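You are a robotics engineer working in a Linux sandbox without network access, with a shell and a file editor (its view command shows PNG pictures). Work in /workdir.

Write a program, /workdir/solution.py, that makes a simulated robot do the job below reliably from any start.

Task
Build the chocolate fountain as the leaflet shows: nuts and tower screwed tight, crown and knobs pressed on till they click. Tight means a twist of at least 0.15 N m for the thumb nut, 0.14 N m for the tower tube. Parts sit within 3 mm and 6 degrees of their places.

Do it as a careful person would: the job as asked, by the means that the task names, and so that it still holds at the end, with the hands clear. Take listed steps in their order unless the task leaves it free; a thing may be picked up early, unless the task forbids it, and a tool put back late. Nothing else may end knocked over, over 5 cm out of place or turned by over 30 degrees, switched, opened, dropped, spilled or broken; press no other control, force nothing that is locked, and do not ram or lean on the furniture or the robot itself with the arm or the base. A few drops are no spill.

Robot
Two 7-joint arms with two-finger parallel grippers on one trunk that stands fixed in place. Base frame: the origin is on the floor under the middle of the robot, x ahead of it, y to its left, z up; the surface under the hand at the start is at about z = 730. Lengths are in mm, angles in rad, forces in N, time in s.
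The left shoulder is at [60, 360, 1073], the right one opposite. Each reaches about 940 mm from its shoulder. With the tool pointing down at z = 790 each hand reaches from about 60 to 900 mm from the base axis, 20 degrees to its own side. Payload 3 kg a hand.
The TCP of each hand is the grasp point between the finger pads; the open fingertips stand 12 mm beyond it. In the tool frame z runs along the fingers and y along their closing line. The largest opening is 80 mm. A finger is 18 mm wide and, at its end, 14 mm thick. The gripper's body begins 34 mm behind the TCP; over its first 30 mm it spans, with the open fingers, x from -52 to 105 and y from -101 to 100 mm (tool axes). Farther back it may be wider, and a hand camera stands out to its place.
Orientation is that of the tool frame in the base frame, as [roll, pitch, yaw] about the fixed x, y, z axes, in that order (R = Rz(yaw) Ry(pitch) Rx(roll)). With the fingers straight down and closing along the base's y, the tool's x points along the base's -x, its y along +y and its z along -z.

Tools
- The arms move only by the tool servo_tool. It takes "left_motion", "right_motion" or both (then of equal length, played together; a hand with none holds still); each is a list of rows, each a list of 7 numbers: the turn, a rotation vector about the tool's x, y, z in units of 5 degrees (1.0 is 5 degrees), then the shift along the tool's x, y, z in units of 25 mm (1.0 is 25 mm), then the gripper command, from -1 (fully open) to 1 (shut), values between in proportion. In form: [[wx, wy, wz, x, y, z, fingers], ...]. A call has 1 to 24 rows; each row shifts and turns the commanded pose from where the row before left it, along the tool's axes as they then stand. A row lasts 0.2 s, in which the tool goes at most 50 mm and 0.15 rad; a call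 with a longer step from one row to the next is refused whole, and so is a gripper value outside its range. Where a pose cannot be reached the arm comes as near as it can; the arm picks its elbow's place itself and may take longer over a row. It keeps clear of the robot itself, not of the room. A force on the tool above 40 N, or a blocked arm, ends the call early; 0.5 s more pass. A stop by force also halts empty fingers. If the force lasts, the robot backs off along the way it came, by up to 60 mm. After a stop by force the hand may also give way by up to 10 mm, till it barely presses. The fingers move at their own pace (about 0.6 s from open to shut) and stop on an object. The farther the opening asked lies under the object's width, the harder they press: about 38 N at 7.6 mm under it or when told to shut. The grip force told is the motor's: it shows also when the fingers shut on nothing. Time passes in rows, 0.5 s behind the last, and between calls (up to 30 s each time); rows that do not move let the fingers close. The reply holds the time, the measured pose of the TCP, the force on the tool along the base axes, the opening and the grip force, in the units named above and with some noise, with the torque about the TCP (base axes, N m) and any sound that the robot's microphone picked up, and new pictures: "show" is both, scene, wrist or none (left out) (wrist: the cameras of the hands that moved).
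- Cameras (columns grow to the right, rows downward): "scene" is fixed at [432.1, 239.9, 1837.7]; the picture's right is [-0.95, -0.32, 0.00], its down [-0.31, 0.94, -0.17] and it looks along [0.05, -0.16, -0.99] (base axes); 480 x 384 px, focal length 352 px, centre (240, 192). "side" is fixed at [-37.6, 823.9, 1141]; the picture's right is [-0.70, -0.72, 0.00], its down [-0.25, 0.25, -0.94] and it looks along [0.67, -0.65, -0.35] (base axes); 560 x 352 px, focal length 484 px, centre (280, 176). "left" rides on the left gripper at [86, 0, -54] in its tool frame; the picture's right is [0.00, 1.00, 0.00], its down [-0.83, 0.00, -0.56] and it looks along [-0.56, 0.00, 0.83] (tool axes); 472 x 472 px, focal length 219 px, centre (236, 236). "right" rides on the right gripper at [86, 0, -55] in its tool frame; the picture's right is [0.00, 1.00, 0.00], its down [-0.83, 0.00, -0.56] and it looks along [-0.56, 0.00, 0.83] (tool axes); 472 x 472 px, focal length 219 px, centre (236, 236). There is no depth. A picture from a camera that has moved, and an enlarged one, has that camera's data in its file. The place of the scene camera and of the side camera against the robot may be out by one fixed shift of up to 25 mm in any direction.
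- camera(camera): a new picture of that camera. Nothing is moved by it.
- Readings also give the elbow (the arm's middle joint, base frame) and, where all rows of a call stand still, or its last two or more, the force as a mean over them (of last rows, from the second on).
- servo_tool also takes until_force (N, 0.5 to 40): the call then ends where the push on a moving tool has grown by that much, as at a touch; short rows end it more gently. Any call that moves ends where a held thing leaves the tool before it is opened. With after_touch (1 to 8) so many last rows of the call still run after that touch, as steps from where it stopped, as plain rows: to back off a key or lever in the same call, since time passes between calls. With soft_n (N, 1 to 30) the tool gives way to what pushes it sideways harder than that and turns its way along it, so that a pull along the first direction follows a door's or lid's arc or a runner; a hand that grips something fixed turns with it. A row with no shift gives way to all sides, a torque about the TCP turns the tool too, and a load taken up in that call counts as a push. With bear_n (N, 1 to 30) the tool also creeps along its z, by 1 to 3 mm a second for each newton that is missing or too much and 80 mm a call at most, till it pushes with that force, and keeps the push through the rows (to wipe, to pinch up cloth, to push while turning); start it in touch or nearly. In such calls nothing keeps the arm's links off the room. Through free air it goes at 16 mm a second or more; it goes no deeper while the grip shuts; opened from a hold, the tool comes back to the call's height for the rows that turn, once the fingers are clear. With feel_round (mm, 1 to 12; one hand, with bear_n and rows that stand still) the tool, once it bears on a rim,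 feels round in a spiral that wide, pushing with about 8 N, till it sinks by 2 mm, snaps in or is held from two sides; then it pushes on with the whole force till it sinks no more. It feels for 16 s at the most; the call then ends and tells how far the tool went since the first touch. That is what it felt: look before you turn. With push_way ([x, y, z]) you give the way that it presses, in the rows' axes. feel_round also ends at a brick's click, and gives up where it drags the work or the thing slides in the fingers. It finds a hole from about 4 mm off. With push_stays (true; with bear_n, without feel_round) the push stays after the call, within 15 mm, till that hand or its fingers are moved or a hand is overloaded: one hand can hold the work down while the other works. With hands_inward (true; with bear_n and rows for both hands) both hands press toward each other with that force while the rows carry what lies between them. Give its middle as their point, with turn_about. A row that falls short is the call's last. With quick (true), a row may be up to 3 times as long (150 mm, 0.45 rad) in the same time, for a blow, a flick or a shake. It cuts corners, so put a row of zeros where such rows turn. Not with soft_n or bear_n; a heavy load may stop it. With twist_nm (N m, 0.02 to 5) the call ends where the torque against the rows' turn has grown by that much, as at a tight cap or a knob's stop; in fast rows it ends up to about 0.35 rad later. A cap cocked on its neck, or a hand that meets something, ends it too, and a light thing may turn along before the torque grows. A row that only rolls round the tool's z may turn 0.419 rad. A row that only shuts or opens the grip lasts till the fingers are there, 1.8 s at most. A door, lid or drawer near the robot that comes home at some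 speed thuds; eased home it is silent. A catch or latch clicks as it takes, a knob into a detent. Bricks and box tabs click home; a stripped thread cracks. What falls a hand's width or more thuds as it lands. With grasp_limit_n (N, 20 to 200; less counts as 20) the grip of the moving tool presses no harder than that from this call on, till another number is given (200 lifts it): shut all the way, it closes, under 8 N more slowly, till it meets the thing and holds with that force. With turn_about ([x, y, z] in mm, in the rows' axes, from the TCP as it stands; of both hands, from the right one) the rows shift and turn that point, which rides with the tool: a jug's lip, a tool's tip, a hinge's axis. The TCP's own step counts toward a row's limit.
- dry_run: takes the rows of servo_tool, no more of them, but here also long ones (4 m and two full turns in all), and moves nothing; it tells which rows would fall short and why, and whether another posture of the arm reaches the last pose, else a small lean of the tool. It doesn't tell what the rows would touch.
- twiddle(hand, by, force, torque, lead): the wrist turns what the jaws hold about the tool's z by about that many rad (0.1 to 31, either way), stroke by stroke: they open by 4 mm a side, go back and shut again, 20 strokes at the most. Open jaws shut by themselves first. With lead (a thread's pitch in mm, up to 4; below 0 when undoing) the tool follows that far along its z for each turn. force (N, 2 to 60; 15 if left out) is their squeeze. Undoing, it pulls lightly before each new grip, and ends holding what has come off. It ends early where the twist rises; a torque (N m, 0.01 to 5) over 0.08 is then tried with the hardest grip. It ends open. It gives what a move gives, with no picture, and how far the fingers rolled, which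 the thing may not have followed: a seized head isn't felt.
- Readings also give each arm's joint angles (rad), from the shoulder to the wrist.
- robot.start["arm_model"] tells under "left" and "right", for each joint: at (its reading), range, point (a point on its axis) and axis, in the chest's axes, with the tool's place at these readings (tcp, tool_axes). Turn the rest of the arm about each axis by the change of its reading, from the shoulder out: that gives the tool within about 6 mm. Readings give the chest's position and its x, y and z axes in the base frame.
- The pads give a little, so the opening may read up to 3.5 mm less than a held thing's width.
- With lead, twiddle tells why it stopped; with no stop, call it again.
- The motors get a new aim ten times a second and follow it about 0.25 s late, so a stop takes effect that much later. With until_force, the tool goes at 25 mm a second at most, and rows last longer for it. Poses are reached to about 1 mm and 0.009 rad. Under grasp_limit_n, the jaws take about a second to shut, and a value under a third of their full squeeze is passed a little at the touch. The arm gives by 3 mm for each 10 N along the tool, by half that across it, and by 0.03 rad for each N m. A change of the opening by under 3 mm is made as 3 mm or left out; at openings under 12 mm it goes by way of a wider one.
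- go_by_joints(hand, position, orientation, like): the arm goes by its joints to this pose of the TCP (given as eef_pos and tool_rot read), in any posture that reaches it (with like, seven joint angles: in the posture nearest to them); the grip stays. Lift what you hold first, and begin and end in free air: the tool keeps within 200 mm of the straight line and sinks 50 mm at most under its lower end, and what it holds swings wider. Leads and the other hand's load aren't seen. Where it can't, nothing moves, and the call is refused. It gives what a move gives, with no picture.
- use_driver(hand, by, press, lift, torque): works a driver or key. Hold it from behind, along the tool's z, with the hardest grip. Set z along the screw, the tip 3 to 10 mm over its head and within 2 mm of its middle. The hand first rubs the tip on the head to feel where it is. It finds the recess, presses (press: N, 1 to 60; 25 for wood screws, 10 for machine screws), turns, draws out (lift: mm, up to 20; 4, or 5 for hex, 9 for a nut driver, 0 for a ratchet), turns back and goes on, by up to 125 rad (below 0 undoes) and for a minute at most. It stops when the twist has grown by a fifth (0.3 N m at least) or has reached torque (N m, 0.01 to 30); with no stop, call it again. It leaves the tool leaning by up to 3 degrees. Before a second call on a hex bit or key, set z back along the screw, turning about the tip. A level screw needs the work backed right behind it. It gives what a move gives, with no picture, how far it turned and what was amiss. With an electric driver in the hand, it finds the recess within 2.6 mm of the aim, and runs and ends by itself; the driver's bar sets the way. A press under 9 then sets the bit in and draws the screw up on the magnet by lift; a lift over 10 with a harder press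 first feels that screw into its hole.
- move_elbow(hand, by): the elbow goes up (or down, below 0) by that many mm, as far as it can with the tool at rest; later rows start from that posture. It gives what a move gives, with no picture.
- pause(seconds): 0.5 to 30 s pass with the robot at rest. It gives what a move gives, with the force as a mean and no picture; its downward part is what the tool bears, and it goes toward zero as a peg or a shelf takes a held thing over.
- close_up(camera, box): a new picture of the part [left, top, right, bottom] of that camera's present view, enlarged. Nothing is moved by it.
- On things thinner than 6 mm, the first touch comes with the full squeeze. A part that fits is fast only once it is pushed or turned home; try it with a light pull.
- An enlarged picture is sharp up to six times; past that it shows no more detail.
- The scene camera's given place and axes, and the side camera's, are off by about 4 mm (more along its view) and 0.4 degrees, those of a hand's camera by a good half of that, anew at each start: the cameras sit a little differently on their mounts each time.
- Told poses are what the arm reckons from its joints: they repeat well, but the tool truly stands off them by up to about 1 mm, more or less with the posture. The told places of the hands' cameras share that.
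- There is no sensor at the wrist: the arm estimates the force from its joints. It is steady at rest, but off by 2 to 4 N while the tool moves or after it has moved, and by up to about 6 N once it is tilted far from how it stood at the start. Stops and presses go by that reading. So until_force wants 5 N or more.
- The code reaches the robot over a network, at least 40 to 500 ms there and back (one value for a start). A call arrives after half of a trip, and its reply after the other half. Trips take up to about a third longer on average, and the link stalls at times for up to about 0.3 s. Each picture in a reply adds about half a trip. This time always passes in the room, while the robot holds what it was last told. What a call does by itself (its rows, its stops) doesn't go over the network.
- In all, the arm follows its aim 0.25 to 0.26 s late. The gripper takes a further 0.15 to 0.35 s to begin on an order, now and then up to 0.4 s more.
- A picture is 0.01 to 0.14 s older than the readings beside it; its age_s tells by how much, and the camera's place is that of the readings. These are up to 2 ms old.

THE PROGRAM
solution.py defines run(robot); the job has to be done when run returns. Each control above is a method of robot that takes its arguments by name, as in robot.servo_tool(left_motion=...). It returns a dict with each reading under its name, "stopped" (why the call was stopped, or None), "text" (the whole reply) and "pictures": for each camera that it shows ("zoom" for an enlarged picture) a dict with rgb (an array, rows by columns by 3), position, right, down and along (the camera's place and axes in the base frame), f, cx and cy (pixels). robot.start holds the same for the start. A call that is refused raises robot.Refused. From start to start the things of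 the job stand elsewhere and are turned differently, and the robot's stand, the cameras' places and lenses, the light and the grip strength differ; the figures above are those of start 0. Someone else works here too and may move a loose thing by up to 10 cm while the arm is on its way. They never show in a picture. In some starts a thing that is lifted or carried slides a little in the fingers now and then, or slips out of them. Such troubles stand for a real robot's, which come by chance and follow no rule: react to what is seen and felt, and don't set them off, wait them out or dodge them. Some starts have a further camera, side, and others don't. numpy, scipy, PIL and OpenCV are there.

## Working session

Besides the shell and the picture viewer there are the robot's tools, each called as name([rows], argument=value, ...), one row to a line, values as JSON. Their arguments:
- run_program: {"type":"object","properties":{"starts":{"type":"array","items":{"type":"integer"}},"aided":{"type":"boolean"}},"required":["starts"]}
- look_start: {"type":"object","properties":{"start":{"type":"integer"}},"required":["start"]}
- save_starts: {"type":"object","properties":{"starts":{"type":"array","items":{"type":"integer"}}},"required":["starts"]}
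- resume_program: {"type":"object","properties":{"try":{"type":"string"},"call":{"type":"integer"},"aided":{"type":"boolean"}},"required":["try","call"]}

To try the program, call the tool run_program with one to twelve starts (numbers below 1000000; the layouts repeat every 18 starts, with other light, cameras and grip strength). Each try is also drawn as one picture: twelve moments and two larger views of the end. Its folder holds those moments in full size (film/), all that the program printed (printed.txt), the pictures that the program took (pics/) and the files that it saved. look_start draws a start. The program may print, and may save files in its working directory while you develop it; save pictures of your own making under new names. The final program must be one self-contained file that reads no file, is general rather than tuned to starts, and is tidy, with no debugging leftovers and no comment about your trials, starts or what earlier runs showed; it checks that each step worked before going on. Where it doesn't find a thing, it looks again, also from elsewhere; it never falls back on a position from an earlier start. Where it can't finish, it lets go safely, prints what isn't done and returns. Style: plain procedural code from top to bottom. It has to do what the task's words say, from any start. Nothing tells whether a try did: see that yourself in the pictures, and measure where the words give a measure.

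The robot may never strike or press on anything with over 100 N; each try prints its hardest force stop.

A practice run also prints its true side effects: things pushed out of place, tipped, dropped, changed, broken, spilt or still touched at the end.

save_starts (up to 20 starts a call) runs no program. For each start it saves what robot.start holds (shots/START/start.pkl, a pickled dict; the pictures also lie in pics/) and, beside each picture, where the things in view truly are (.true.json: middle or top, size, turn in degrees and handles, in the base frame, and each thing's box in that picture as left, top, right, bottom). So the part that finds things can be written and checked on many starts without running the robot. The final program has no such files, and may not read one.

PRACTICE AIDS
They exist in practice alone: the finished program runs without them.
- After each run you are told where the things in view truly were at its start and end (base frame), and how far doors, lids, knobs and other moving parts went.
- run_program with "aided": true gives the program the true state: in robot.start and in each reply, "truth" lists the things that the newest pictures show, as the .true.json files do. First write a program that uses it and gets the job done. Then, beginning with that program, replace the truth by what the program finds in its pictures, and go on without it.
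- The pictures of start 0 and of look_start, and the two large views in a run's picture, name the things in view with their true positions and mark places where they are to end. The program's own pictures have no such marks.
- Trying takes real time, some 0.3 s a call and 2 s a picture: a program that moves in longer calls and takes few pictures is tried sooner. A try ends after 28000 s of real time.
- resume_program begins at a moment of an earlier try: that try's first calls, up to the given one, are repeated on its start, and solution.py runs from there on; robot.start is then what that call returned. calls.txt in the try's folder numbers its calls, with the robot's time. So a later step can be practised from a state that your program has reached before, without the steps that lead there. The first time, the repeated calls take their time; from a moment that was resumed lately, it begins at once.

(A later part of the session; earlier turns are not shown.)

```bash
cd /workdir && cat src/35_room.py src/40_survey.py
```

```text
# ---------------------------------------------------------------- room for the hands

def steps_left():
    """The steps that are still to do, each knob with the pin of its colour."""
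    pins = FOUNTAIN.get("pins", {})
    return [(kind, place + pins.get(kind, 0), mouth) for kind, place, mouth in STEPS[len(FOUNTAIN["on"]):]]


def on_base(points):
    """Points given in the frame of the fountain's base, in the robot's frame."""
    return FOUNTAIN["at"] + np.asarray(points, float) @ FOUNTAIN["axes"].T


def posts_at(posts, at, axes):
    """Posts (x, y, radius, top) given in a thing's own frame, in the base frame."""
    return [(*(at + axes @ (x, y, 0))[:2], radius, at[2] + top) for x, y, radius, top in posts]


def middle_of(thing):
    return thing["at"] + thing["axes"][:, 2] * height_of(thing["kind"]) / 2


def rims_at(thing):
    return placed(rims_of(thing["kind"]), thing["at"], thing["axes"])[0]


def posts_of(thing, core=False):
    """Upright cylinders that cover a part, or only the room that nothing else can share with it."""
    kind, at, along = thing["kind"], thing["at"], thing["axes"][:, 2]
    drums = [drum for drum in PARTS[kind]["drums"] if not core or drum[0] <= core_of(kind)]
    if not is_lying(thing["axes"]):
        return [(*middle_of(thing)[:2], radius, at[2] + max(low * along[2], high * along[2])) for radius, low, high in drums]
    posts = []
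    for radius, low, high in drums:
        for z in np.clip(np.linspace(low + 2, high - 2, int(high - low) // 9 + 1), 4, height_of(kind) - 4):
            for side in np.linspace(6 - radius, radius - 6, int(radius) // 6 + 1):
                x, y, level = at + z * along + side * np.cross(UP, along)
                posts.append((x, y, 6.0, level + radius))
    return posts


def fountain_posts(fitted, hollow=False):
    posts = [(0, 0, 80, 17), (0, 0, 77, 34), (0, 0, 74, 50), (0, 0, 3, 75)] + [(x, y, 3, 70) for x, y, _ in STUDS]
    posts += [(x, y, 24, 24) for x in (-88, -120) for y in (-38, 0, 38)] + [(x, y, 3, 35) for x, y, _ in PINS]
    for kind, (x, y, z) in fitted:
        if kind == "basin" and hollow:
            posts += [(*out * heading(angle)[:2], 4, z + high) for angle in np.radians(np.arange(0, 360, 5))
                      for out, high in ((77, 17), (84, 32))]
        else:
            posts += [(x, y, radius, z + high) for radius, _, high in PARTS[kind]["drums"]]
    return posts_at(posts, FOUNTAIN["at"], FOUNTAIN["axes"])


def in_basin(thing):
    return apart(middle_of(thing), FOUNTAIN["at"]) < 80


def all_posts(*but, later=0, hollow=False):
    """Posts for everything but these parts, as it stands now or will stand so many steps later.

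    The basin counts as solid unless the fingers are to go into it."""
    steps = steps_left()[:later]
    gone = {kind for kind, _, _ in steps} - {kind for kind, _, _ in steps_left()[later:]}
    things = [thing for thing in THINGS if thing["kind"] not in gone and not any(thing is other for other in but)]
    loose = [post for thing in things for post in posts_of(thing)]
    fitted = FOUNTAIN["on"] + [(kind, place) for kind, place, _ in steps]
    return np.array([*CLUTTER, *loose, *fountain_posts(fitted, hollow or any(map(in_basin, but)))])


@functools.cache
def gripper_points(opening):
    """Points on the gripper's underside, in the tool's frame: the fingers first."""
    fingers = [(x, side * (opening / 2 + out), z) for side in (-1, 1) for x in (-9, 0, 9)
               for out, z in ((0, 12), (14, 12), (20, -10), (26, -27))]
    palm = [(x, y, -37) for x in (-24, 0, 24) for y in np.linspace(-102, 102, 13)]
    palm += [(x, y, -37) for x in np.linspace(-24, 24, 7) for y in (-17, -8, 0, 8, 17)]
    palm += [(x, y, z) for x in (-31, 31) for y in np.linspace(-102, 102, 7) for z in (-50, -105)]
    box = [(x, y, z) for x in (-52, -40) for y in (-30, 0, 30) for z in (-47, -85)]
    camera = [(x, y, z) for x, z in ((45, -60), (62, -60), (78, -48), (95, -52), (110, -66), (110, -85)) for y in (-14, 0, 14)]
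    return np.array(fingers + palm + box + camera, float), len(fingers)


def in_reach(hand, at, axes, spare=0.25):
    """Whether the arm is long enough for this pose, and the wrist has so many rad to spare."""
    roll = lean_and_yaw(hand, at, axes)[1] - bearing(at - 207 * axes[:, 2] - SHOULDER[hand]) - WRIST_MIDDLE[hand]
    return 235 < np.linalg.norm(wrist_of(hand, at, axes)) < ARM and abs(roll) < WRIST_RANGE - spare


def least_gap(points, radii, posts):
    sideways = np.hypot(points[:, :1] - posts[:, 0], points[:, 1:2] - posts[:, 1]) - posts[:, 2]
    above = points[:, 2:] - posts[:, 3]
    gaps = np.where((sideways > 0) & (above > 0), np.hypot(sideways, above), np.maximum(sideways, above))
    return (gaps - radii).min(initial=40.0)


def clearance(hand, at, axes, opening, posts, load=None):
    """The least gap between the posts and the gripper, its forearm and the points of its load."""
    own, fingers = gripper_points(opening)
    points = (own if load is None else np.vstack([own, load])) @ axes.T + at
    low, high = points.min(0) - 40, points.max(0) + 40
    near = np.all((posts[:, :2] + posts[:, 2:3] > low[:2]) & (posts[:, :2] - posts[:, 2:3] < high[:2]), axis=1)
    wrist = wrist_of(hand, at, axes)
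    length = np.linalg.norm(wrist)
    upward = UP - wrist * wrist[2] / length ** 2
    elbow = 0.45 * wrist + 0.7 * upward / np.linalg.norm(upward) * np.sqrt(max(360 ** 2 - length ** 2 / 4, 0))
    arm = np.array([at - 130 * axes[:, 2], at - 200 * axes[:, 2], *np.linspace(wrist, elbow, 6) + SHOULDER[hand]])
    radii = np.array([[50], [60], [80], [80], [70], [65], [65], [65]])
    return min(points[fingers:len(own), 2].min() - TABLE, (arm[:, 2:] - radii).min() - TABLE,
               least_gap(points, 0, posts[near & (posts[:, 3] > low[2])]), least_gap(arm, radii, posts))


def load_of(hand):
    return rims_at(HELD[hand]) if hand in HELD else None


def unwind(hand):
    """Go up and aside by the joints, into the arm's plain posture."""
    at, axes = pose(hand)
    glide(hand, *drawn_in(hand, np.append(at[:2], max(at[2], TABLE + 390)), axes), step=30.0)
    side = np.sign(SHOULDER[hand][1])
    call("go_by_joints", hand=hand, position=[460.0, 440.0 * side, TABLE + 390], orientation=[np.pi, 0.0, np.pi],
         like=[-0.2, -0.5, 0.0, 2.4, 0.0, 1.2, -0.2])


def travel(hand, at, axes):
    """Go up, across at the lowest height that is clear, and down to a pose, slowly at the end."""
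    posts, load = all_posts(), load_of(hand)
    opening = max(JAWS[hand], NOW[hand + "_opening"])
    for attempt in range(2):
        if attempt or abs(NOW[hand + "_joint angles"][0]) > 2.0:
            unwind(hand)
        start = pose(hand)
        for height in np.arange(min(start[0][2], at[2]), TABLE + 420, 10):
            ends = [(np.append(there[:2], max(there[2], height)), turned) for there, turned in (start, (at, axes))]
            if all(clearance(hand, *each, opening, posts, load) > 14 for each in [*ends, *route(hand, *ends, height, 0.3)]):
                break
        poses = route(hand, start, (at, axes), height)
        poses += [(at + rise * UP, axes) for rise in (39, 26, 13, 0) if at[2] + rise < poses[-1][0][2]]
        reply = play(hand, rows_through(hand, poses) + still(hand, 2))
        if "at its end" not in reply["text"] or np.linalg.norm(pose(hand)[0] - at) < 4:
            break
    check_free(hand)
    if reply["stopped"] or np.linalg.norm(pose(hand)[0] - at) > 12:
        raise Trouble(f"the {hand} hand did not get where it was sent")


def park(hand):
    at = np.array([380.0, 520.0 * np.sign(SHOULDER[hand][1]), TABLE + 330])
    if np.linalg.norm(pose(hand)[0] - at) > 30:
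        travel(hand, at, facing(0))


def make_way_for(hand):
    park(other_than(hand))


def arm_follows(hand, poses):
    """Whether the arm, by a dry run, gets to the first of these poses and on through the others."""
    way = route(hand, pose(hand), poses[0], max(poses[0][0][2], TABLE + 150))
    rows = rows_through(hand, way[len(way) // 12::len(way) // 12 + 1] + poses, 1000.0, 1.5)
    return "fall short" not in call("dry_run", **{hand + "_motion": rows})["text"]


def shows(hand, at, axes, points):
    """Whether the camera would see nearly all these points from this pose, past the fingers and what they hold."""
    lens = lens_at(hand, at, axes)
    seen = in_view(lens, points)
    if hand in HELD:
        there, turned = at + axes @ HELD[hand]["at"], axes @ HELD[hand]["axes"]
        drums = [(radius + 2, low, high) for radius, low, high in PARTS[HELD[hand]["kind"]]["drums"]]
        seen &= ~hidden((points - there) @ turned, (lens["at"] - there) @ turned, drums)
    return seen.mean() > 0.87


def go_to_see(hand, points, axes, up):
    """Go to the lowest clear pose that shows these points, so far over them at least, with the tool turned so if that can be."""
    posts, load = all_posts(), load_of(hand)
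    top = np.append((points.min(0) + points.max(0))[:2] / 2, points[:, 2].max())
    points = points[::len(points) // 24 + 1]
    lean, yaw = lean_and_yaw(hand, top, axes)
    outward = 0.35 * np.cross(heading(bearing(top - SHOULDER[hand])), UP)
    for tilt, extra, rise, across, along in itertools.product(
            (lean, outward), (0, -0.4, 0.4, -0.9, 0.9, np.pi), range(0, 200, 20), (0, 45, -45), (69, 86, 43, 17, 0)):
        axes = facing(yaw + extra, tilt)
        at = top - axes @ (along, across, 0) * (1, 1, 0) + (up + rise) * UP
        if in_reach(hand, at, axes, 0.1) and shows(hand, at, axes, points) and clearance(hand, at, axes, JAWS[hand], posts, load) > 9:
            return travel(hand, at, axes)
    raise Trouble("there is no room to take a close look")


# ---------------------------------------------------------------- surveying the table

def raised_points(cameras):
    """Points of whatever stands above the table, from three pictures taken a little apart."""
    greys = []
    for camera in cameras:
        light = np.log(camera["rgb"] + 20)
        greys.append(cv2.GaussianBlur(light, (0, 0), 0.8) - cv2.GaussianBlur(light, (0, 0), 5))
    first = cameras[0]
    rows, columns = first["rgb"].shape[:2]
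    pixels = np.stack(np.meshgrid(np.arange(columns), np.arange(int(0.8 * rows))), -1) + 0.5
    rays = (np.dstack([(pixels - first["centre"]) / first["f"], np.ones(pixels.shape[:2])]) @ first["axes"].T)
    rays = (rays / np.maximum(-rays[..., 2:], 0.05)).astype(np.float32)
    depths = (first["at"][2] - TABLE) / np.arange(0.38, 2.6, 0.025)
    own = sample(greys[0], pixels)
    costs = np.zeros((len(depths), *pixels.shape[:2]), np.float32)
    for cost, depth in zip(costs, depths):
        for camera, grey in zip(cameras[1:], greys[1:]):
            cost += cv2.blur(abs(sample(grey, project(camera, first["at"] + rays * depth)) - own).sum(2), (7, 7))
    best = costs.argmin(0)
    points = first["at"] + rays * depths[best][..., None]
    rival = np.where(abs(np.arange(len(depths))[:, None, None] - best) > 3, costs, np.inf).min(0)
    sure = (costs.min(0) + 0.02 < 0.6 * rival) & (abs(cv2.medianBlur(best.astype(np.uint8), 5) - best) < 2)
    for camera in cameras:
        sure &= in_view(camera, points)
    sure = cv2.morphologyEx(sure.astype(np.uint8), cv2.MORPH_OPEN, np.ones((3, 3))) > 0
    return points[sure & (points[..., 2] > TABLE + 18)]


def tints(rgb):
    """Red against green, green against blue, and brightness, as logarithms."""
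    red, green, blue = np.moveaxis(np.log(rgb + 8), -1, 0)
    return np.stack([red - green, green - blue, green], -1)


def tints_at(camera, points):
    return tints(sample(camera["rgb"], project(camera, points)[None])[0])


def overhead(camera):
    """The picture redrawn on a level just over the table, a pixel to a millimetre: rows along x, columns along y."""
    xs, ys = np.arange(220.0, 1060.0), np.round(camera["at"][1]) + np.arange(-390.0, 390.0)
    grid = np.stack(np.broadcast_arrays(xs[:, None], ys[None, :], TABLE + 15), -1)
    rgb = sample(cv2.GaussianBlur(camera["rgb"], (0, 0), 0.5), project(camera, grid))
    seen = in_view(camera, grid)
    tint = tints(rgb)
    wood = np.median(tint[180:560, 240:540][seen[180:560, 240:540]], axis=0)
    return {"grid": grid, "edges": edge_map(rgb) * seen[..., None], "tint": tint, "seen": seen, "wood": wood}


def ring_scores(camera, view, rings):
    """For each place in the overhead view, how well a part with these rings would lie on edges there."""
    eye, grid = camera["at"], view["grid"]
    total, count = np.zeros(grid.shape[:2], np.float32), 0
    for radius, z in rings:
        scale = (eye[2] - grid[0, 0, 2]) / (eye[2] - TABLE - z)
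        size = int(radius * scale) + 2
        across, along = np.meshgrid(*2 * [np.arange(-size, size + 1.0)])
        band = np.maximum(1 - abs(np.hypot(across, along) - radius * scale), 0)
        double = 2 * np.arctan2(along, across)
        score = sum(cv2.filter2D(view["edges"][..., k], -1, band * wave(double) / band.sum())
                    for k, wave in enumerate((np.cos, np.sin)))
        total += sample(score, (eye + (grid - eye) * scale - grid[0, 0])[..., 1::-1] + 0.5)
        count += 1
    return total / count


def peaks(score, gap, least, most):
    found = np.argwhere((score == cv2.dilate(score, np.ones((gap, gap)))) & (score > least))
    return [tuple(index) for index in found[np.argsort(-score[tuple(found.T)])][:most]]


def colour_amiss(camera, kind, at, wood):
    """How far the colour at this place is from that of the part; much, if no bare table is round it."""
    part = PARTS[kind]
    around = tints_at(camera, outline([(core_of(kind) + 12, 0)])[0] + at)
    bare = (abs(around[:, 0] - wood[0]) < 0.17) & (around[:, 1] > wood[1] - 0.28)
    if bare.mean() < 0.3:
        return 1.0
    table = np.append(wood[:2], np.median(around[bare, 2]))
    colour = np.median(tints_at(camera, outline([part["spot"]])[0] + at), axis=0) - table
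    return off_colour(colour, kind)


def standing_parts(camera, view, kinds):
    """Where low parts of these kinds seem to stand: by their rings, their colour and their whole outline."""
    found = []
    for kind in kinds:
        score = ring_scores(camera, view, PARTS[kind]["rings"])
        places = [(index, np.append(view["grid"][index][:2], TABLE)) for index in peaks(score, 21, 0.4, 30)]
        ranked = sorted(((score[index] - colour_amiss(camera, kind, at, view["wood"]), at) for index, at in places),
                        key=lambda entry: -entry[0])
        for merit, at in ranked[:5 if kind in ("thumb nut", "sleeve") else 2]:
            if merit > 0.4:
                at, axes, share = find_part(camera, kind, at, np.eye(3), 2.0, 2.0)
                found.append({"kind": kind, "at": at * (1, 1, 0) + TABLE * UP, "axes": axes, "score": (merit + share) / 2})
    return found


def lying_parts(camera, view, raised, kinds):
    """Where the tube or the auger seems to lie: a pale bar that its outline fits."""
    grid = view["grid"][::3, ::3]
    grey = np.clip((view["wood"] - view["tint"])[..., :2].sum(2) / 0.5, 0, 1) * view["seen"]
    grey = cv2.blur(grey.astype(np.float32), (3, 3))[::3, ::3].copy()
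    for thing in THINGS:
        grey[np.linalg.norm(grid - thing["at"] - 15 * UP, axis=2) < core_of(thing["kind"]) + 3] = 0
    across, along = np.meshgrid(*2 * [np.arange(-84.0, 85.0, 3.0)])
    angles, scores = np.radians(np.arange(0, 180, 6)), []
    for angle in angles:
        u, v = along * np.cos(angle) + across * np.sin(angle), across * np.cos(angle) - along * np.sin(angle)
        bar, left, right, ends = (cv2.filter2D(grey, -1, mask / mask.sum()) for mask in (
            (abs(u) < 60) & (abs(v) < 10), (abs(u) < 60) & (abs(v - 25) < 5), (abs(u) < 60) & (abs(v + 25) < 5),
            (abs(abs(u) - 76) < 8) & (abs(v) < 10)))
        scores.append(bar - 0.5 * np.minimum(left, right) - 0.2 * (left + right) - 0.4 * ends)
    found, best = [], np.max(scores, 0)
    for index, kind, way in itertools.product(peaks(best, 13, 0.2, 20 if kinds & FALLEN else 5), kinds, (0, np.pi)):
        angle = way + angles[np.argmax([score[index] for score in scores])]
        guess = resting(kind, spin(angle) @ turn((0, RESTS[kind][0], 0)), np.append(grid[index][:2], TABLE))
        at, axes, share = find_part(camera, kind, guess["at"], guess["axes"], 13.0, 1.0)
        local = (raised - at) @ axes
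        support = ((np.hypot(local[:, 0], local[:, 1]) < 24) & (abs(local[:, 2] - 62) < 62)).sum()
        score = 0.7 * share + 0.3 * best[index] + 0.2 * (min(support / 300, 1) if kind == "tube" else share)
        found.append({"kind": kind, "at": at, "axes": axes, "score": score})
    return found


def tall_parts(camera, raised, kinds, before):
    """Where the auger or the tube seems to stand: something tall and thin that its outline fits."""
    tall = raised[(raised[:, 2] > TABLE + 60) & (raised[:, 2] < TABLE + 165)]
    tall = tall[np.linalg.norm((tall - camera["at"])[:, :2], axis=1) < 480]
    _, first, counts = np.unique(tall[:, :2] // 12, axis=0, return_index=True, return_counts=True)
    spots = []
    for middle in tall[first[counts > 4]]:
        distance = np.linalg.norm((tall - middle)[:, :2], axis=1)
        near = tall[distance < 32]
        if (distance < 65).sum() < 1.4 * len(near) and all(apart(middle, spot) > 35 for _, spot in spots):
            spots.append((np.percentile(near[:, 2], 90), np.median(near, axis=0)))
    found = []
    for _, spot in sorted(spots, key=lambda entry: -entry[0])[:4]:
        bare = any(apart(thing["at"], spot) < 25 and thing["at"][2] < TABLE + 6 for thing in before if thing["kind"] == "auger")
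        for kind in set(LONG) & set(kinds):
            level = TABLE + 12 * (kind == "auger" and not bare)
            at, axes, share = find_part(camera, kind, np.append(spot[:2], level), np.eye(3), 14.0)
            found.append({"kind": kind, "at": at, "axes": axes, "score": share})
    return found


def off_colour(tint, kind):
    return abs(tint - np.clip(tint, *PARTS[kind]["colour"])) @ (2.0, 2.0, 0.7)


def disc(radius):
    return (np.hypot(*np.meshgrid(*2 * [np.arange(-50.0, 51.0)])) < radius).astype(np.float32)


def stray_parts(view, kinds):
    """Where parts of these kinds may have fallen: patches of their colour with bare table round them."""
    tint = view["tint"] - view["wood"]
    bare = ((abs(tint[..., 0]) < 0.17) & (tint[..., 1] > -0.28) & view["seen"]).astype(np.float32)
    tint[..., 2] -= cv2.blur(tint[..., 2] * bare, (81, 81)) / (cv2.blur(bare, (81, 81)) + 1e-3)
    found = []
    for kind in kinds:
        inner, outer = disc(core_of(kind) + 3), disc(core_of(kind) + 22) - disc(core_of(kind) + 10)
        match = ((off_colour(tint, kind) < 0.1) & view["seen"]).astype(np.float32)
        score = cv2.filter2D(match, -1, inner / inner.sum()) * cv2.filter2D(bare, -1, outer / outer.sum())
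        for index in peaks(score, 31, 0.15, 8):
            spot = np.append(view["grid"][index][:2], TABLE)
            found.append({"kind": kind, "at": spot, "axes": np.eye(3), "score": 0.42 + 0.4 * score[index]})
    return found


def stand_posts(camera, auger):
    """Posts for the auger's stand: its cup, its board and the peg on that."""
    corners = np.array([(-30, -30, 0), (108, -30, 0), (108, 30, 0), (-30, 30, 0)], float)
    edges = [(np.linspace(a, b, 20), np.tile((b - a) / np.linalg.norm(b - a), (20, 1)))
             for a, b in zip(corners, np.roll(corners, 1, axis=0))]
    at, axes, share = locate(camera, joined(*edges, outline([(11, 21.5, 76, 0)])), auger["at"], np.eye(3),
                             (3, 3, 0, 0, 0, np.pi), pivot=auger["at"])
    posts = [(x, y, 11, 0) for x in np.linspace(-20, 98, 8) for y in (-20, 0, 20)] + [(76, 0, 13, 22)]
    return posts_at([(0, 0, 18.5, 33)] + posts * (share > 0.3), at, axes)


def wide_views(shift):
    """Both cameras look over the table from three places, and then closely. Returns their four pictures each."""
    views = {hand: [] for hand in HANDS}
    for x, out, lean in ((400, 0, -0.25), (490, 0, -0.25), (400, 90, -0.25), (450, 0, 0.15)):
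        rows = {}
        for hand, side in zip(HANDS, (1, -1)):
            axes = facing(0, (0, lean, 0))
            at = np.array([x, 30 + side * (250 + out), TABLE + 500]) + shift - axes @ LENS[hand]["at"]
            rows[hand] = rows_through(hand, route(hand, pose(hand), (at, axes), TABLE + 330))
        count = max(len(each) for each in rows.values())
        rows = {hand: each + still(hand, count - len(each)) for hand, each in rows.items()}
        for first in range(0, count, 24):
            reply = call("servo_tool", show="wrist" if lean < 0 and first + 24 >= count else "none",
                         **{hand + "_motion": each[first:first + 24] for hand, each in rows.items()})
        for hand in HANDS:
            if lean < 0:
                views[hand].append(camera_from(reply["pictures"][hand], hand))
                continue
            side = 0.36 * LENS[hand]["size"][0]
            tiles = [[call("close_up", camera=hand, box=[x, y, x + side, y + side])["pictures"]["zoom"]
                      for x in LENS[hand]["centre"][0] - np.array([side, 0])] for y in (0.0, side)]
            whole = np.vstack([np.hstack([tile["rgb"] for tile in row]) for row in tiles])
            views[hand].append(camera_from(dict(tiles[0][0], rgb=whole), hand))
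    return views


def base_yaw(camera, at):
    """Which way the base is turned: its dark panel lies on its -x side."""
    patch = np.array([(x, y, 24.0) for x in range(-135, -85, 10) for y in range(-55, 56, 10)])
    yaws = np.radians(np.arange(0, 360, 2))
    reds = [np.minimum(tints_at(camera, patch @ spin(yaw).T + at) @ (2, 2, 1), 6.0).mean() for yaw in yaws]
    return yaws[np.argmin(reds)]


def find_base(cameras):
    """Note where the base stands, unless it is still where it was measured to be."""
    kind = "base with basin" if FOUNTAIN["on"] else "base"
    sightings = [(thing, camera) for camera, view in cameras for thing in standing_parts(camera, view, [kind])]
    if not sightings or any(apart(thing["at"], FOUNTAIN["at"]) < 9 for thing, _ in sightings if "at" in FOUNTAIN):
        return
    base, camera = max(sightings, key=lambda entry: entry[0]["score"])
    FOUNTAIN.update(at=base["at"], axes=spin(base_yaw(camera, base["at"])))
    rings = outline([(radius, 24) for radius in range(12, 21)])[0]
    reds = [np.percentile(tints_at(camera, on_base(rings + pin))[:, 0], 90) for pin in PINS]
    FOUNTAIN.setdefault("pins", {"red knob": PINS[np.argmax(reds)], "white knob": PINS[np.argmin(reds)]})


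def mistakes_about(thing):
    return sum(kind == thing["kind"] and apart(at, thing["at"]) < 12 for kind, at in MISTAKEN)


def admit(sightings, least, wanted, before):
    """Add the most credible sightings to THINGS, as far as such parts are missing and there is room for them."""
    def credit(thing):
        again = any(other["kind"] == thing["kind"] and apart(other["at"], thing["at"]) < 15 for other in before)
        beyond = min(apart(middle_of(thing), shoulder) for shoulder in SHOULDER.values()) - 820
        return thing["score"] + 0.25 * again - 0.35 * mistakes_about(thing) - max(beyond, 0) / 400

    for thing in sorted(sightings, key=credit, reverse=True):
        missing = wanted.count(thing["kind"]) > sum(other["kind"] == thing["kind"] for other in THINGS)
        taken = [*fountain_posts(FOUNTAIN["on"]), *(post for other in THINGS for post in posts_of(other, True))]
        room = all(apart(middle_of(thing), post) > post[2] + core_of(thing["kind"]) - 14 for post in taken)
        if thing["score"] > least and missing and room:
            THINGS.append(thing)


def take_stock(views, wanted):
    """Fill THINGS and CLUTTER from the wide views. A part that is hidden now is taken to be where it was last seen."""
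    raised = np.vstack([raised_points(views[hand][:3]) for hand in HANDS])
    cameras = [(views[hand][3], overhead(views[hand][3])) for hand in HANDS]
    find_base(cameras)
    if "at" not in FOUNTAIN:
        raise Trouble("the base was not found")
    before = [dict(thing, score=1.0) for thing in THINGS if not mistakes_about(thing)]
    THINGS.clear()
    tall = [thing for camera, _ in cameras for thing in tall_parts(camera, raised, wanted, before)]
    low = [thing for camera, view in cameras for thing in standing_parts(camera, view, set(wanted) - {"tube", "auger"})]
    strays = FALLEN & set(wanted) & set(RESTS) - set(LONG)
    low += [thing for _, view in cameras for thing in stray_parts(view, strays)]
    admit([thing for thing in tall if thing["kind"] == "auger" not in FALLEN], 0.33, wanted, before)
    admit(low, 0.45, wanted, before)
    lying = {"tube", *FALLEN} & set(LONG) & set(wanted)
    admit(tall + [thing for camera, view in cameras for thing in lying_parts(camera, view, raised, lying)], 0.33, wanted, before)
    admit(before, 0.0, wanted, [])

    known = np.array([*fountain_posts(FOUNTAIN["on"]), *(post for thing in THINGS for post in posts_of(thing))])
    gaps = np.hypot(raised[:, :1] - known[:, 0], raised[:, 1:2] - known[:, 1]) - known[:, 2]
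    raised = raised[gaps.min(1) > np.where(raised[:, 2] < TABLE + 45, 32, 16)]
    cells, cell, counts = np.unique(raised[:, :2] // 12, axis=0, return_inverse=True, return_counts=True)
    CLUTTER[:] = [(*(cells[k] + 0.5) * 12, 4.0, np.percentile(raised[cell.ravel() == k, 2], 75))
                  for k in np.flatnonzero(counts > 3)]
    for auger in (thing for thing in THINGS if thing["kind"] == "auger" and is_upright(thing["axes"]) and thing["at"][2] > TABLE + 6):
        FOUNTAIN["stand"] = stand_posts(min(cameras, key=lambda entry: apart(entry[0]["at"], auger["at"]))[0], auger)
    CLUTTER.extend(FOUNTAIN.get("stand", []))


def survey(wanted, shift):
    take_stock(wide_views(shift), wanted)
    for hand in HANDS:
        park(hand)
```

```bash
cd /workdir && cat src/50_handle.py
```

```text
# ---------------------------------------------------------------- taking parts and putting them down

def calibrate(hand):
    """Measure how the hand's camera really sits, from four views of one hub."""
    make_way_for(hand)
    plans, posts = [], all_posts()
    for thing in THINGS:
        if thing["kind"].endswith(("tier", "foot", "sleeve", "crown")):
            top = thing["at"] + UP * height_of(thing["kind"])
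            middle = bearing(top - SHOULDER[hand]) + 0.5 * WRIST_MIDDLE[hand]
            for extra in (0, 30, 60):
                poses = [(top - facing(middle + yaw) @ (side, across, up + extra), facing(middle + yaw))
                         for yaw, side, across, up in ((0, 0, 0, 170), (-1.45, 0, 0, 55), (0, 70, 45, 55), (1.45, 0, 0, 55))]
                if all(in_reach(hand, *each) and clearance(hand, *each, 80, posts) > 15 for each in poses):
                    cost = 3 * extra + abs(apart(top, SHOULDER[hand]) - 550) + 200 * (thing["kind"] == "sleeve")
                    plans.append((cost + 300 * sum(apart(top, at) < 20 for _, at, _ in FAILED), thing, top, poses))
    if not plans:
        raise Trouble(f"the {hand} camera has nothing to be measured on")
    _, thing, top, poses = min(plans, key=lambda plan: plan[0])
    hub, views = outline([(radius, 0) for radius, _ in PARTS[thing["kind"]]["rings"][:2]]), []
    for each in poses:
        travel(hand, *each)
        camera = look(hand, hub[0] + top, 14)
        seen, _, share = locate(camera, hub, top, np.eye(3), (12, 12, 6, 0, 0, 0))
        views.append((camera, seen))
        if share < 0.5 or solve_mount(hand, views, top[2]) > 3.5:
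            MOUNT[hand] = np.zeros(6)
            FAILED.append((thing["kind"], top, np.eye(3)))
            raise Trouble(f"the {hand} camera could not be measured")
        top = np.append(seen[:2], top[2])


def tip_depth(lean):
    """How far under the TCP the fingertips reach when the tool leans so about their closing line."""
    return 12 * np.cos(lean) + 9 * abs(np.sin(lean))


def grasps(thing):
    """Ways to grip a part: the tool's place and axes, what speaks against them, and if the part can be fitted from them."""
    kind, at, axes = thing["kind"], thing["at"], thing["axes"]
    height = PARTS[kind]["grip"][0]
    yaws, leans = np.radians(np.arange(0, 360, 15)), (0.0, -0.3, 0.3, -0.55, 0.55, -0.78, 0.78, -1.0, 1.0)
    if kind == "basin":
        for yaw, side in itertools.product(yaws, (-1, 1)):
            out, tilt = side * facing(yaw)[:, 1], turn(lean_of(axes[:, 2]))
            yield at + tilt @ (84.1 * out + height * UP), tilt @ facing(yaw, 0.3 * np.cross(UP, out)), 0.0, True
    elif is_upright(axes):
        for yaw, lean, higher in itertools.product(yaws, leans, (0, 4) if kind.endswith(("knob", "nut")) else (0,)):
            lift = tip_depth(lean) - 12 + higher
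            tool = facing(yaw, lean_of(axes[:, 2])) @ turn((0, lean, 0))
            yield at + axes[:, 2] * (height + lift), tool, 25 * abs(lean) + 1.5 * higher, not higher and abs(lean) < 0.4
    elif kind in LONG:
        rolls = ((0, 0), (0, 6), (-0.17, 3), (0.17, 3), (-0.12, 6), (0.12, 6), (-0.33, 6), (0.33, 6))
        for z, way, lean, (roll, higher) in itertools.product((58, 22, 76, 94, 104, 114, 10), (1, -1), leans, rolls):
            along = axes[:, 2] * way
            across = np.cross(UP, along) / np.hypot(*along[:2])
            tool = np.column_stack([-along, across, np.cross(across, along)]) @ turn((roll, 0, 0))
            cost = 25 * abs(lean) + 25 * abs(roll) + higher + abs(z - 58) / 15
            yield at + axes[:, 2] * z - higher * tool[:, 2], tool @ turn((0, lean, 0)), cost, z in (22, 58) and (way, lean) == (1, 0)
    elif is_lying(axes):
        head, floor = at + axes[:, 2] * (height_of(kind) - 6), rims_at(thing)[:, 2].min()
        for way, lean, higher in itertools.product((0, np.pi), (0.9, 0.78, 0.0, 0.3, -0.3, 0.55), (0, 4)):
            there = np.append(head[:2], max(head[2], floor + tip_depth(lean) + 1.5) + higher)
            cost = 20 - 20 * lean + 3 * way if lean > 0.7 else 50 + 25 * abs(lean)
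            yield there, facing(bearing(axes[:, 2]) + way) @ turn((0, lean, 0)), cost + 2 * higher, False
    elif kind == "foot":
        for arm, way in itertools.product(STUDS @ axes.T / STUD_CIRCLE, (0, np.pi)):
            yield at + 6 * arm - 6 * UP, facing(bearing(arm) + way), 0.0, True
    else:
        for yaw, lean in itertools.product(yaws, leans[:5]):
            yield at + UP * (tip_depth(lean) - 12), facing(yaw) @ turn((0, lean, 0)), 25 * abs(lean), lean == 0


def opening_for(kind):
    return PARTS[kind]["grip"][1] + (19 if kind == "basin" else 12)


def grip_on(thing, at, axes):
    """A part's pose in the frame of a tool that stands so."""
    return {"kind": thing["kind"], "at": (thing["at"] - at) @ axes, "axes": axes.T @ thing["axes"]}


def tool_for(held, at, axes):
    """The tool's pose that gives a held part this pose."""
    tool = axes @ held["axes"].T
    return at - tool @ held["at"], tool


def held_pose(hand):
    at, axes = pose(hand)
    return at + axes @ HELD[hand]["at"], axes @ HELD[hand]["axes"]


def strain(hand, at, axes):
    """How much turning and stretching a pose asks of the arm."""
    yaw = lean_and_yaw(hand, at, axes)[1]
    middle = bearing(at - SHOULDER[hand]) + WRIST_MIDDLE[hand]
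    stretch = max(np.linalg.norm(wrist_of(hand, at, axes)) - 660, 0) / 25
    return 0.4 * (yaw - middle) ** 2 + 0.8 * abs(yaw - lean_and_yaw(hand, *pose(hand))[1]) + stretch


def open_grasps(thing, hands, posts):
    """The grips of a part that are in reach and clear, each with its hand and the room round it."""
    for (at, axes, cost, fits), hand in itertools.product(grasps(thing), hands):
        if in_reach(hand, at, axes) and in_reach(hand, at + 45 * UP, axes) and (axes[2, 2] < -0.85 or not in_basin(thing)):
            room = clearance(hand, at, axes, opening_for(thing["kind"]), posts)
            if room > -2:
                yield hand, at, axes, cost, fits and not in_basin(thing), room


def choose_grasp(thing, hands, suits):
    """The best hand and pose for gripping a part, and whether suits() accepts that grip; if not, it is a makeshift."""
    options = []
    for hand, at, axes, cost, fits, room in open_grasps(thing, hands, all_posts(thing)):
        failed = sum(kind == thing["kind"] and np.linalg.norm(at - there) < 20 and np.trace(axes.T @ turned) > 2.8
                     for kind, there, turned in FAILED)
        merit = min(room, 14) + 4 * min(room, 5) - cost - strain(hand, at, axes) - 12 * failed
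        options.append((merit, hand, at, axes, fits))
    options.sort(key=lambda option: -option[0])
    for direct in (True, False):
        for merit, hand, at, axes, fits in options:
            if not direct or fits and merit > options[0][0] - 18 and suits(hand, grip_on(thing, at, axes)):
                make_way_for(hand)
                if arm_follows(hand, [(at + 45 * UP, axes), (at, axes)]):
                    return hand, at, axes, direct
    MISTAKEN.append((thing["kind"], thing["at"]))
    raise Trouble(f"no hand can get at the {thing['kind']}")


def inspect(hand, thing, axes):
    """Look at a loose part from close above, and note where exactly it is and how it rests."""
    kind, inside = thing["kind"], in_basin(thing)
    long_way = kind in LONG and is_lying(thing["axes"])
    JAWS[hand] = 80.0
    if not is_upright(thing["axes"]) and kind not in LONG:
        axes = facing(lean_and_yaw(hand, thing["at"], axes)[1])
    go_to_see(hand, rims_at(thing), axes, 35 + min(radius_of(kind) + 50 * long_way, 70))
    for reach in (14.0, 2.0):
        shape = shape_of(kind, eye_of(hand), thing["at"], thing["axes"])
        camera = look(hand, placed(shape, thing["at"], thing["axes"])[0], reach + 4)
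        rise = 0.3 + reach / 2 * (long_way or inside)
        if kind in FALLEN and kind not in LONG and reach > 2 and not inside:
            at, axes, share = find_fallen(camera, kind, np.append(middle_of(thing)[:2], TABLE), reach, rise)
        else:
            at, axes, share = find_part(camera, kind, thing["at"], thing["axes"], reach, rise)
        if share < (0.3 if kind in LONG else 0.45):
            MISTAKEN.append((kind, thing["at"]))
            FALLEN.add(kind)
            raise Trouble(f"the {kind} is not where it was seen")
        thing.update(at=at, axes=axes)


def gripping(hand):
    return NOW[hand + "_opening"] > 0.8 and NOW[hand + "_grip_force"] > 0.7


def check_grip(hand):
    if not gripping(hand):
        raise Trouble(f"the {HELD[hand]['kind']} has slipped out of the fingers")


def grip(hand, thing, at, axes):
    """Feel the way to the pose in which the fingers take a part, and shut them on it."""
    kind = thing["kind"]
    if feel_toward(hand, at, 9, 6.0, 2.5) > 3:
        raise Trouble(f"the fingers met something on their way to the {kind}")
    settle(hand, at, axes, 0.7)
    set_jaws(hand, PARTS[kind].get("shut", 0))
    widths = [PARTS[kind]["grip"][1]] + [2 * radius for radius, _, _ in PARTS[kind]["drums"] if not is_upright(thing["axes"])]
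    if not gripping(hand) or not any(-4.5 < NOW[hand + "_opening"] - width < 3 for width in widths):
        set_jaws(hand, opening_for(kind))
        raise Trouble(f"the {kind} is not properly between the fingers")
    HELD[hand] = grip_on(thing, *pose(hand))
    HELD[hand]["at"][1] = grip_on(thing, at, axes)["at"][1]


def pick_up(hand, thing, at, axes):
    kind = thing["kind"]
    above = np.append(at[:2], rims_at(thing)[:, 2].max() + 24)
    JAWS[hand] = opening_for(kind)
    travel(hand, above, axes)
    settle(hand, above, axes, 1.2)
    FAILED.append((kind, at, axes))
    grip(hand, thing, at, axes)
    THINGS[:] = [other for other in THINGS if other is not thing]
    if glide(hand, at + UP * (45 if kind == "auger" else 40), step=15.0)["stopped"]:
        raise Trouble(f"the {kind} could not be lifted")
    check_grip(hand)
    FAILED.pop()


def check_hold(hand):
    """Look at the held part, and note it if it has slid or turned in the fingers."""
    check_grip(hand)
    kind, (tool, tool_axes), (at, axes) = HELD[hand]["kind"], pose(hand), held_pose(hand)
    eye = eye_of(hand)
    camera = look(hand, placed(shape_of(kind, eye, at, axes), at, axes)[0], 10)
    across = tool_axes[:, 1] @ axes
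    squash = np.outer(across, across) * (1 - NOW[hand + "_opening"] / PARTS[kind]["grip"][1]) * ("shut" in PARTS[kind])
    tight, wide = (1.5, 0.8, 0.6, 0.02, 0.04, 0.03), (7, 2, 7, 0.1, 0.2, 0.2)
    best = 0.3
    for tilt, reach, doubt in [(0, tight, 0.0), (0, wide, 0.08)] + [(tilt, wide, 0.15) for tilt in (-0.35, 0.35, -0.7, 0.7)]:
        if tilt and best > 0.5:
            break
        swing = turn(tilt * tool_axes[:, 1])
        guess = tool + swing @ (at - tool), swing @ axes
        shape = placed(shape_of(kind, eye, *guess), 0, np.eye(3) - squash)
        there, turned, share = locate(camera, shape, *guess, reach, tool_axes, tool)
        if share - doubt > best:
            best = share - doubt
            HELD[hand] = grip_on({"kind": kind, "at": there, "axes": turned}, tool, tool_axes)


def let_go(hand, rise):
    set_jaws(hand, NOW[hand + "_opening"] + 11)
    HELD.pop(hand, None)
    if rise:
        glide(hand, pose(hand)[0] + UP * rise, step=20.0)


def lower(hand, height, force=7.0, step=2.0, slack=5.0):
    """Lower the held part to this height, or till it meets something. Returns how far short of the height it is."""
    return feel_toward(hand, pose(hand)[0] + UP * (height - held_pose(hand)[0][2]), force, step, slack)


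def best_rest(held):
    """The turn in which to put a held part down: upright if its grip allows, else on its head, else on its side."""
    kind, axis = held["kind"], held["axes"][:, 2]
    slant, slack = np.arctan2(-axis[0], -axis[2]), 0.1 if kind in ("thumb nut", *LONG) else 0.35
    options = []
    for tilt, side in itertools.product((0.0, *RESTS.get(kind, ())), (1, -1)):
        due = wrapped(side * tilt - slant)
        lean = np.clip(due, -0.58, 1.02)
        options.append((max(abs(due - lean), slack), round(np.sin(tilt), 2), lean))
    lean = min(options)[2]
    tilted, axes = turn((0, slant + lean, 0)), facing(0) @ turn((0, lean, 0)) @ held["axes"]
    return tilted @ turn(-lean_of(axes[:, 2] @ tilted)) @ tilted.T @ axes


def set_down(hand):
    """Put the held part on a free place on the table where both hands can get at it."""
    held, posts, options = HELD[hand], np.vstack([all_posts(), all_posts(later=len(STEPS))]), []
    kind, level = held["kind"], best_rest(held)
    for x, y in itertools.product(range(420, 760, 20), range(-260, 420, 20)):
        spot = np.array([x, y, TABLE])
        room = (np.hypot(posts[:, 0] - x, posts[:, 1] - y) - posts[:, 2]).min() - max(radius_of(kind), height_of(kind) / 2)
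        far = max(apart(spot, SHOULDER[each]) for each in HANDS)
        options.append((min(room, 45) - max(far - 740, 0) / 2 - apart(spot, pose(hand)[0]) / 60, spot))
    for _, spot in sorted(options, key=lambda option: -option[0])[:60]:
        things = [resting(kind, spin(yaw) @ level, spot) for yaw in np.radians(np.arange(0, 360, 15))]
        for thing in sorted(things, key=lambda thing: strain(hand, *tool_for(held, thing["at"], thing["axes"]))):
            at, axes = tool_for(held, thing["at"], thing["axes"])
            short = max(TABLE + 1.5 - (gripper_points(NOW[hand + "_opening"])[0] @ axes.T + at)[:, 2].min(), 0)
            if not in_reach(hand, at, axes) or clearance(hand, at + (short + 5) * UP, axes, opening_for(kind), posts, load_of(hand)) < 6:
                continue
            retaken = not is_lying(level) or any(
                (fits if kind in LONG else cost < 20) and in_reach(each, there, turned)
                and clearance(each, there + 5 * UP, turned, opening_for(kind), posts) > 6
                for there, turned, cost, fits in grasps(thing) for each in HANDS)
            if retaken and arm_follows(hand, [(at + 40 * UP, axes), (at, axes)]):
                travel(hand, at + (short + 10) * UP, axes)
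                check_grip(hand)
                lower(hand, thing["at"][2] + (short or -3))
                let_go(hand, 45.0)
                FOUNTAIN.pop("left at", None)
                THINGS.append(dict(thing, score=1.0))
                return THINGS[-1]
    raise Trouble(f"there is no free place for the {kind}")


def take(thing, suits):
    """Look at a part and pick it up. Returns the hand, and whether the grip is one that suits()."""
    hand, at, axes, _ = choose_grasp(thing, HANDS, suits)
    inspect(hand, thing, axes)
    hand, at, axes, direct = choose_grasp(thing, [hand], suits)
    pick_up(hand, thing, at, axes)
    return hand, direct


def fetch(kind, suits):
    """Pick up a part in a grip that suits(); if there is none where it is, move it first. Returns the hand."""
    things = [thing for thing in THINGS if thing["kind"] == kind]
    if not things:
        raise Trouble(f"the {kind} was not found")
    thing = min(things, key=lambda thing: apart(thing["at"], (400, 0)) - 100 * best_room(thing) - 2000 * in_basin(thing))
    for _ in range(6):
        hand, direct = take(thing, suits)
        if direct:
            return hand
        if in_basin(thing):
            check_hold(hand)
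        thing = set_down(hand)
    raise Trouble(f"the {kind} could not be taken in a useful grip")


def best_room(thing, *without, later=0):
    """How much room, up to 8 mm, there is to grip a part now or so many steps later."""
    best = -2.0
    for *_, room in open_grasps(thing, HANDS, all_posts(thing, *without, later=later)):
        best = max(best, room)
        if best > 8:
            return 8.0
    return best


def move_cornered_parts():
    """Move parts into the open that could hardly be got at once the fountain has grown, or what blocks them."""
    turns = {kind: later for later, (kind, _, _) in enumerate(steps_left())}
    for thing in list(THINGS):
        later = turns[thing["kind"]]
        then = best_room(thing, later=later)
        if then < 7 and best_room(thing) > then + 0.5:
            set_down(take(thing, lambda hand, held: False)[0])
        elif then < 2:
            for other in [other for other in THINGS if other is not thing and apart(middle_of(other), middle_of(thing)) < 130]:
                if min(best_room(thing, other, later=later), best_room(other)) > 4:
                    set_down(take(other, lambda hand, held: False)[0])
                    break


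def pass_over(giver):
    """Hand a part, held across its middle or by its bottom, to the other hand, which takes it by its top. Returns that hand."""
    taker, kind, posts = other_than(giver), HELD[giver]["kind"], all_posts()
    side, end_on = np.sign(SHOULDER[taker][1]), is_upright(HELD[giver]["axes"])
    lean = side * np.array([np.pi / (2 if end_on else 4), 0, 0])
    giving, taking = facing(side * np.pi / 2, lean), facing(0 if end_on else -side * np.pi / 2, -lean)
    for height in np.arange(170.0, 400.0, 10.0):
        end = np.array([480.0, 0.0, TABLE + height])
        there = end - giving @ (HELD[giver]["at"] + HELD[giver]["axes"][:, 2] * height_of(kind))
        if min(clearance(giver, there, giving, 50, posts, load_of(giver)), clearance(taker, end, taking, 80, posts)) > 30:
            break
    travel(giver, there, giving)
    check_hold(giver)
    at, axes = held_pose(giver)
    JAWS[taker] = opening_for(kind) + 12
    travel(taker, at + axes[:, 2] * (height_of(kind) + 30), taking)
    shape = shape_of(kind, eye_of(taker), at, axes)
    at, axes, share = locate(look(taker, placed(shape, at, axes)[0], 8), shape, at, axes, (5, 5, 2, 0.05, 0.05, 0.05), axes)
    if share < 0.3:
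        raise Trouble(f"the {kind} was not seen in the other hand")
    taking = taking @ turn(lean_of(-axes[:, 2] @ taking))
    end = at + axes[:, 2] * PARTS[kind]["grip"][0]
    settle(taker, end + axes[:, 2] * 30, taking, 1.0)
    grip(taker, {"kind": kind, "at": at, "axes": axes}, end, taking)
    set_jaws(giver, NOW[giver + "_opening"] + 24)
    del HELD[giver]
    glide(giver, pose(giver)[0] - 70 * giving[:, 2], step=25.0)
    park(giver)
    return taker
```

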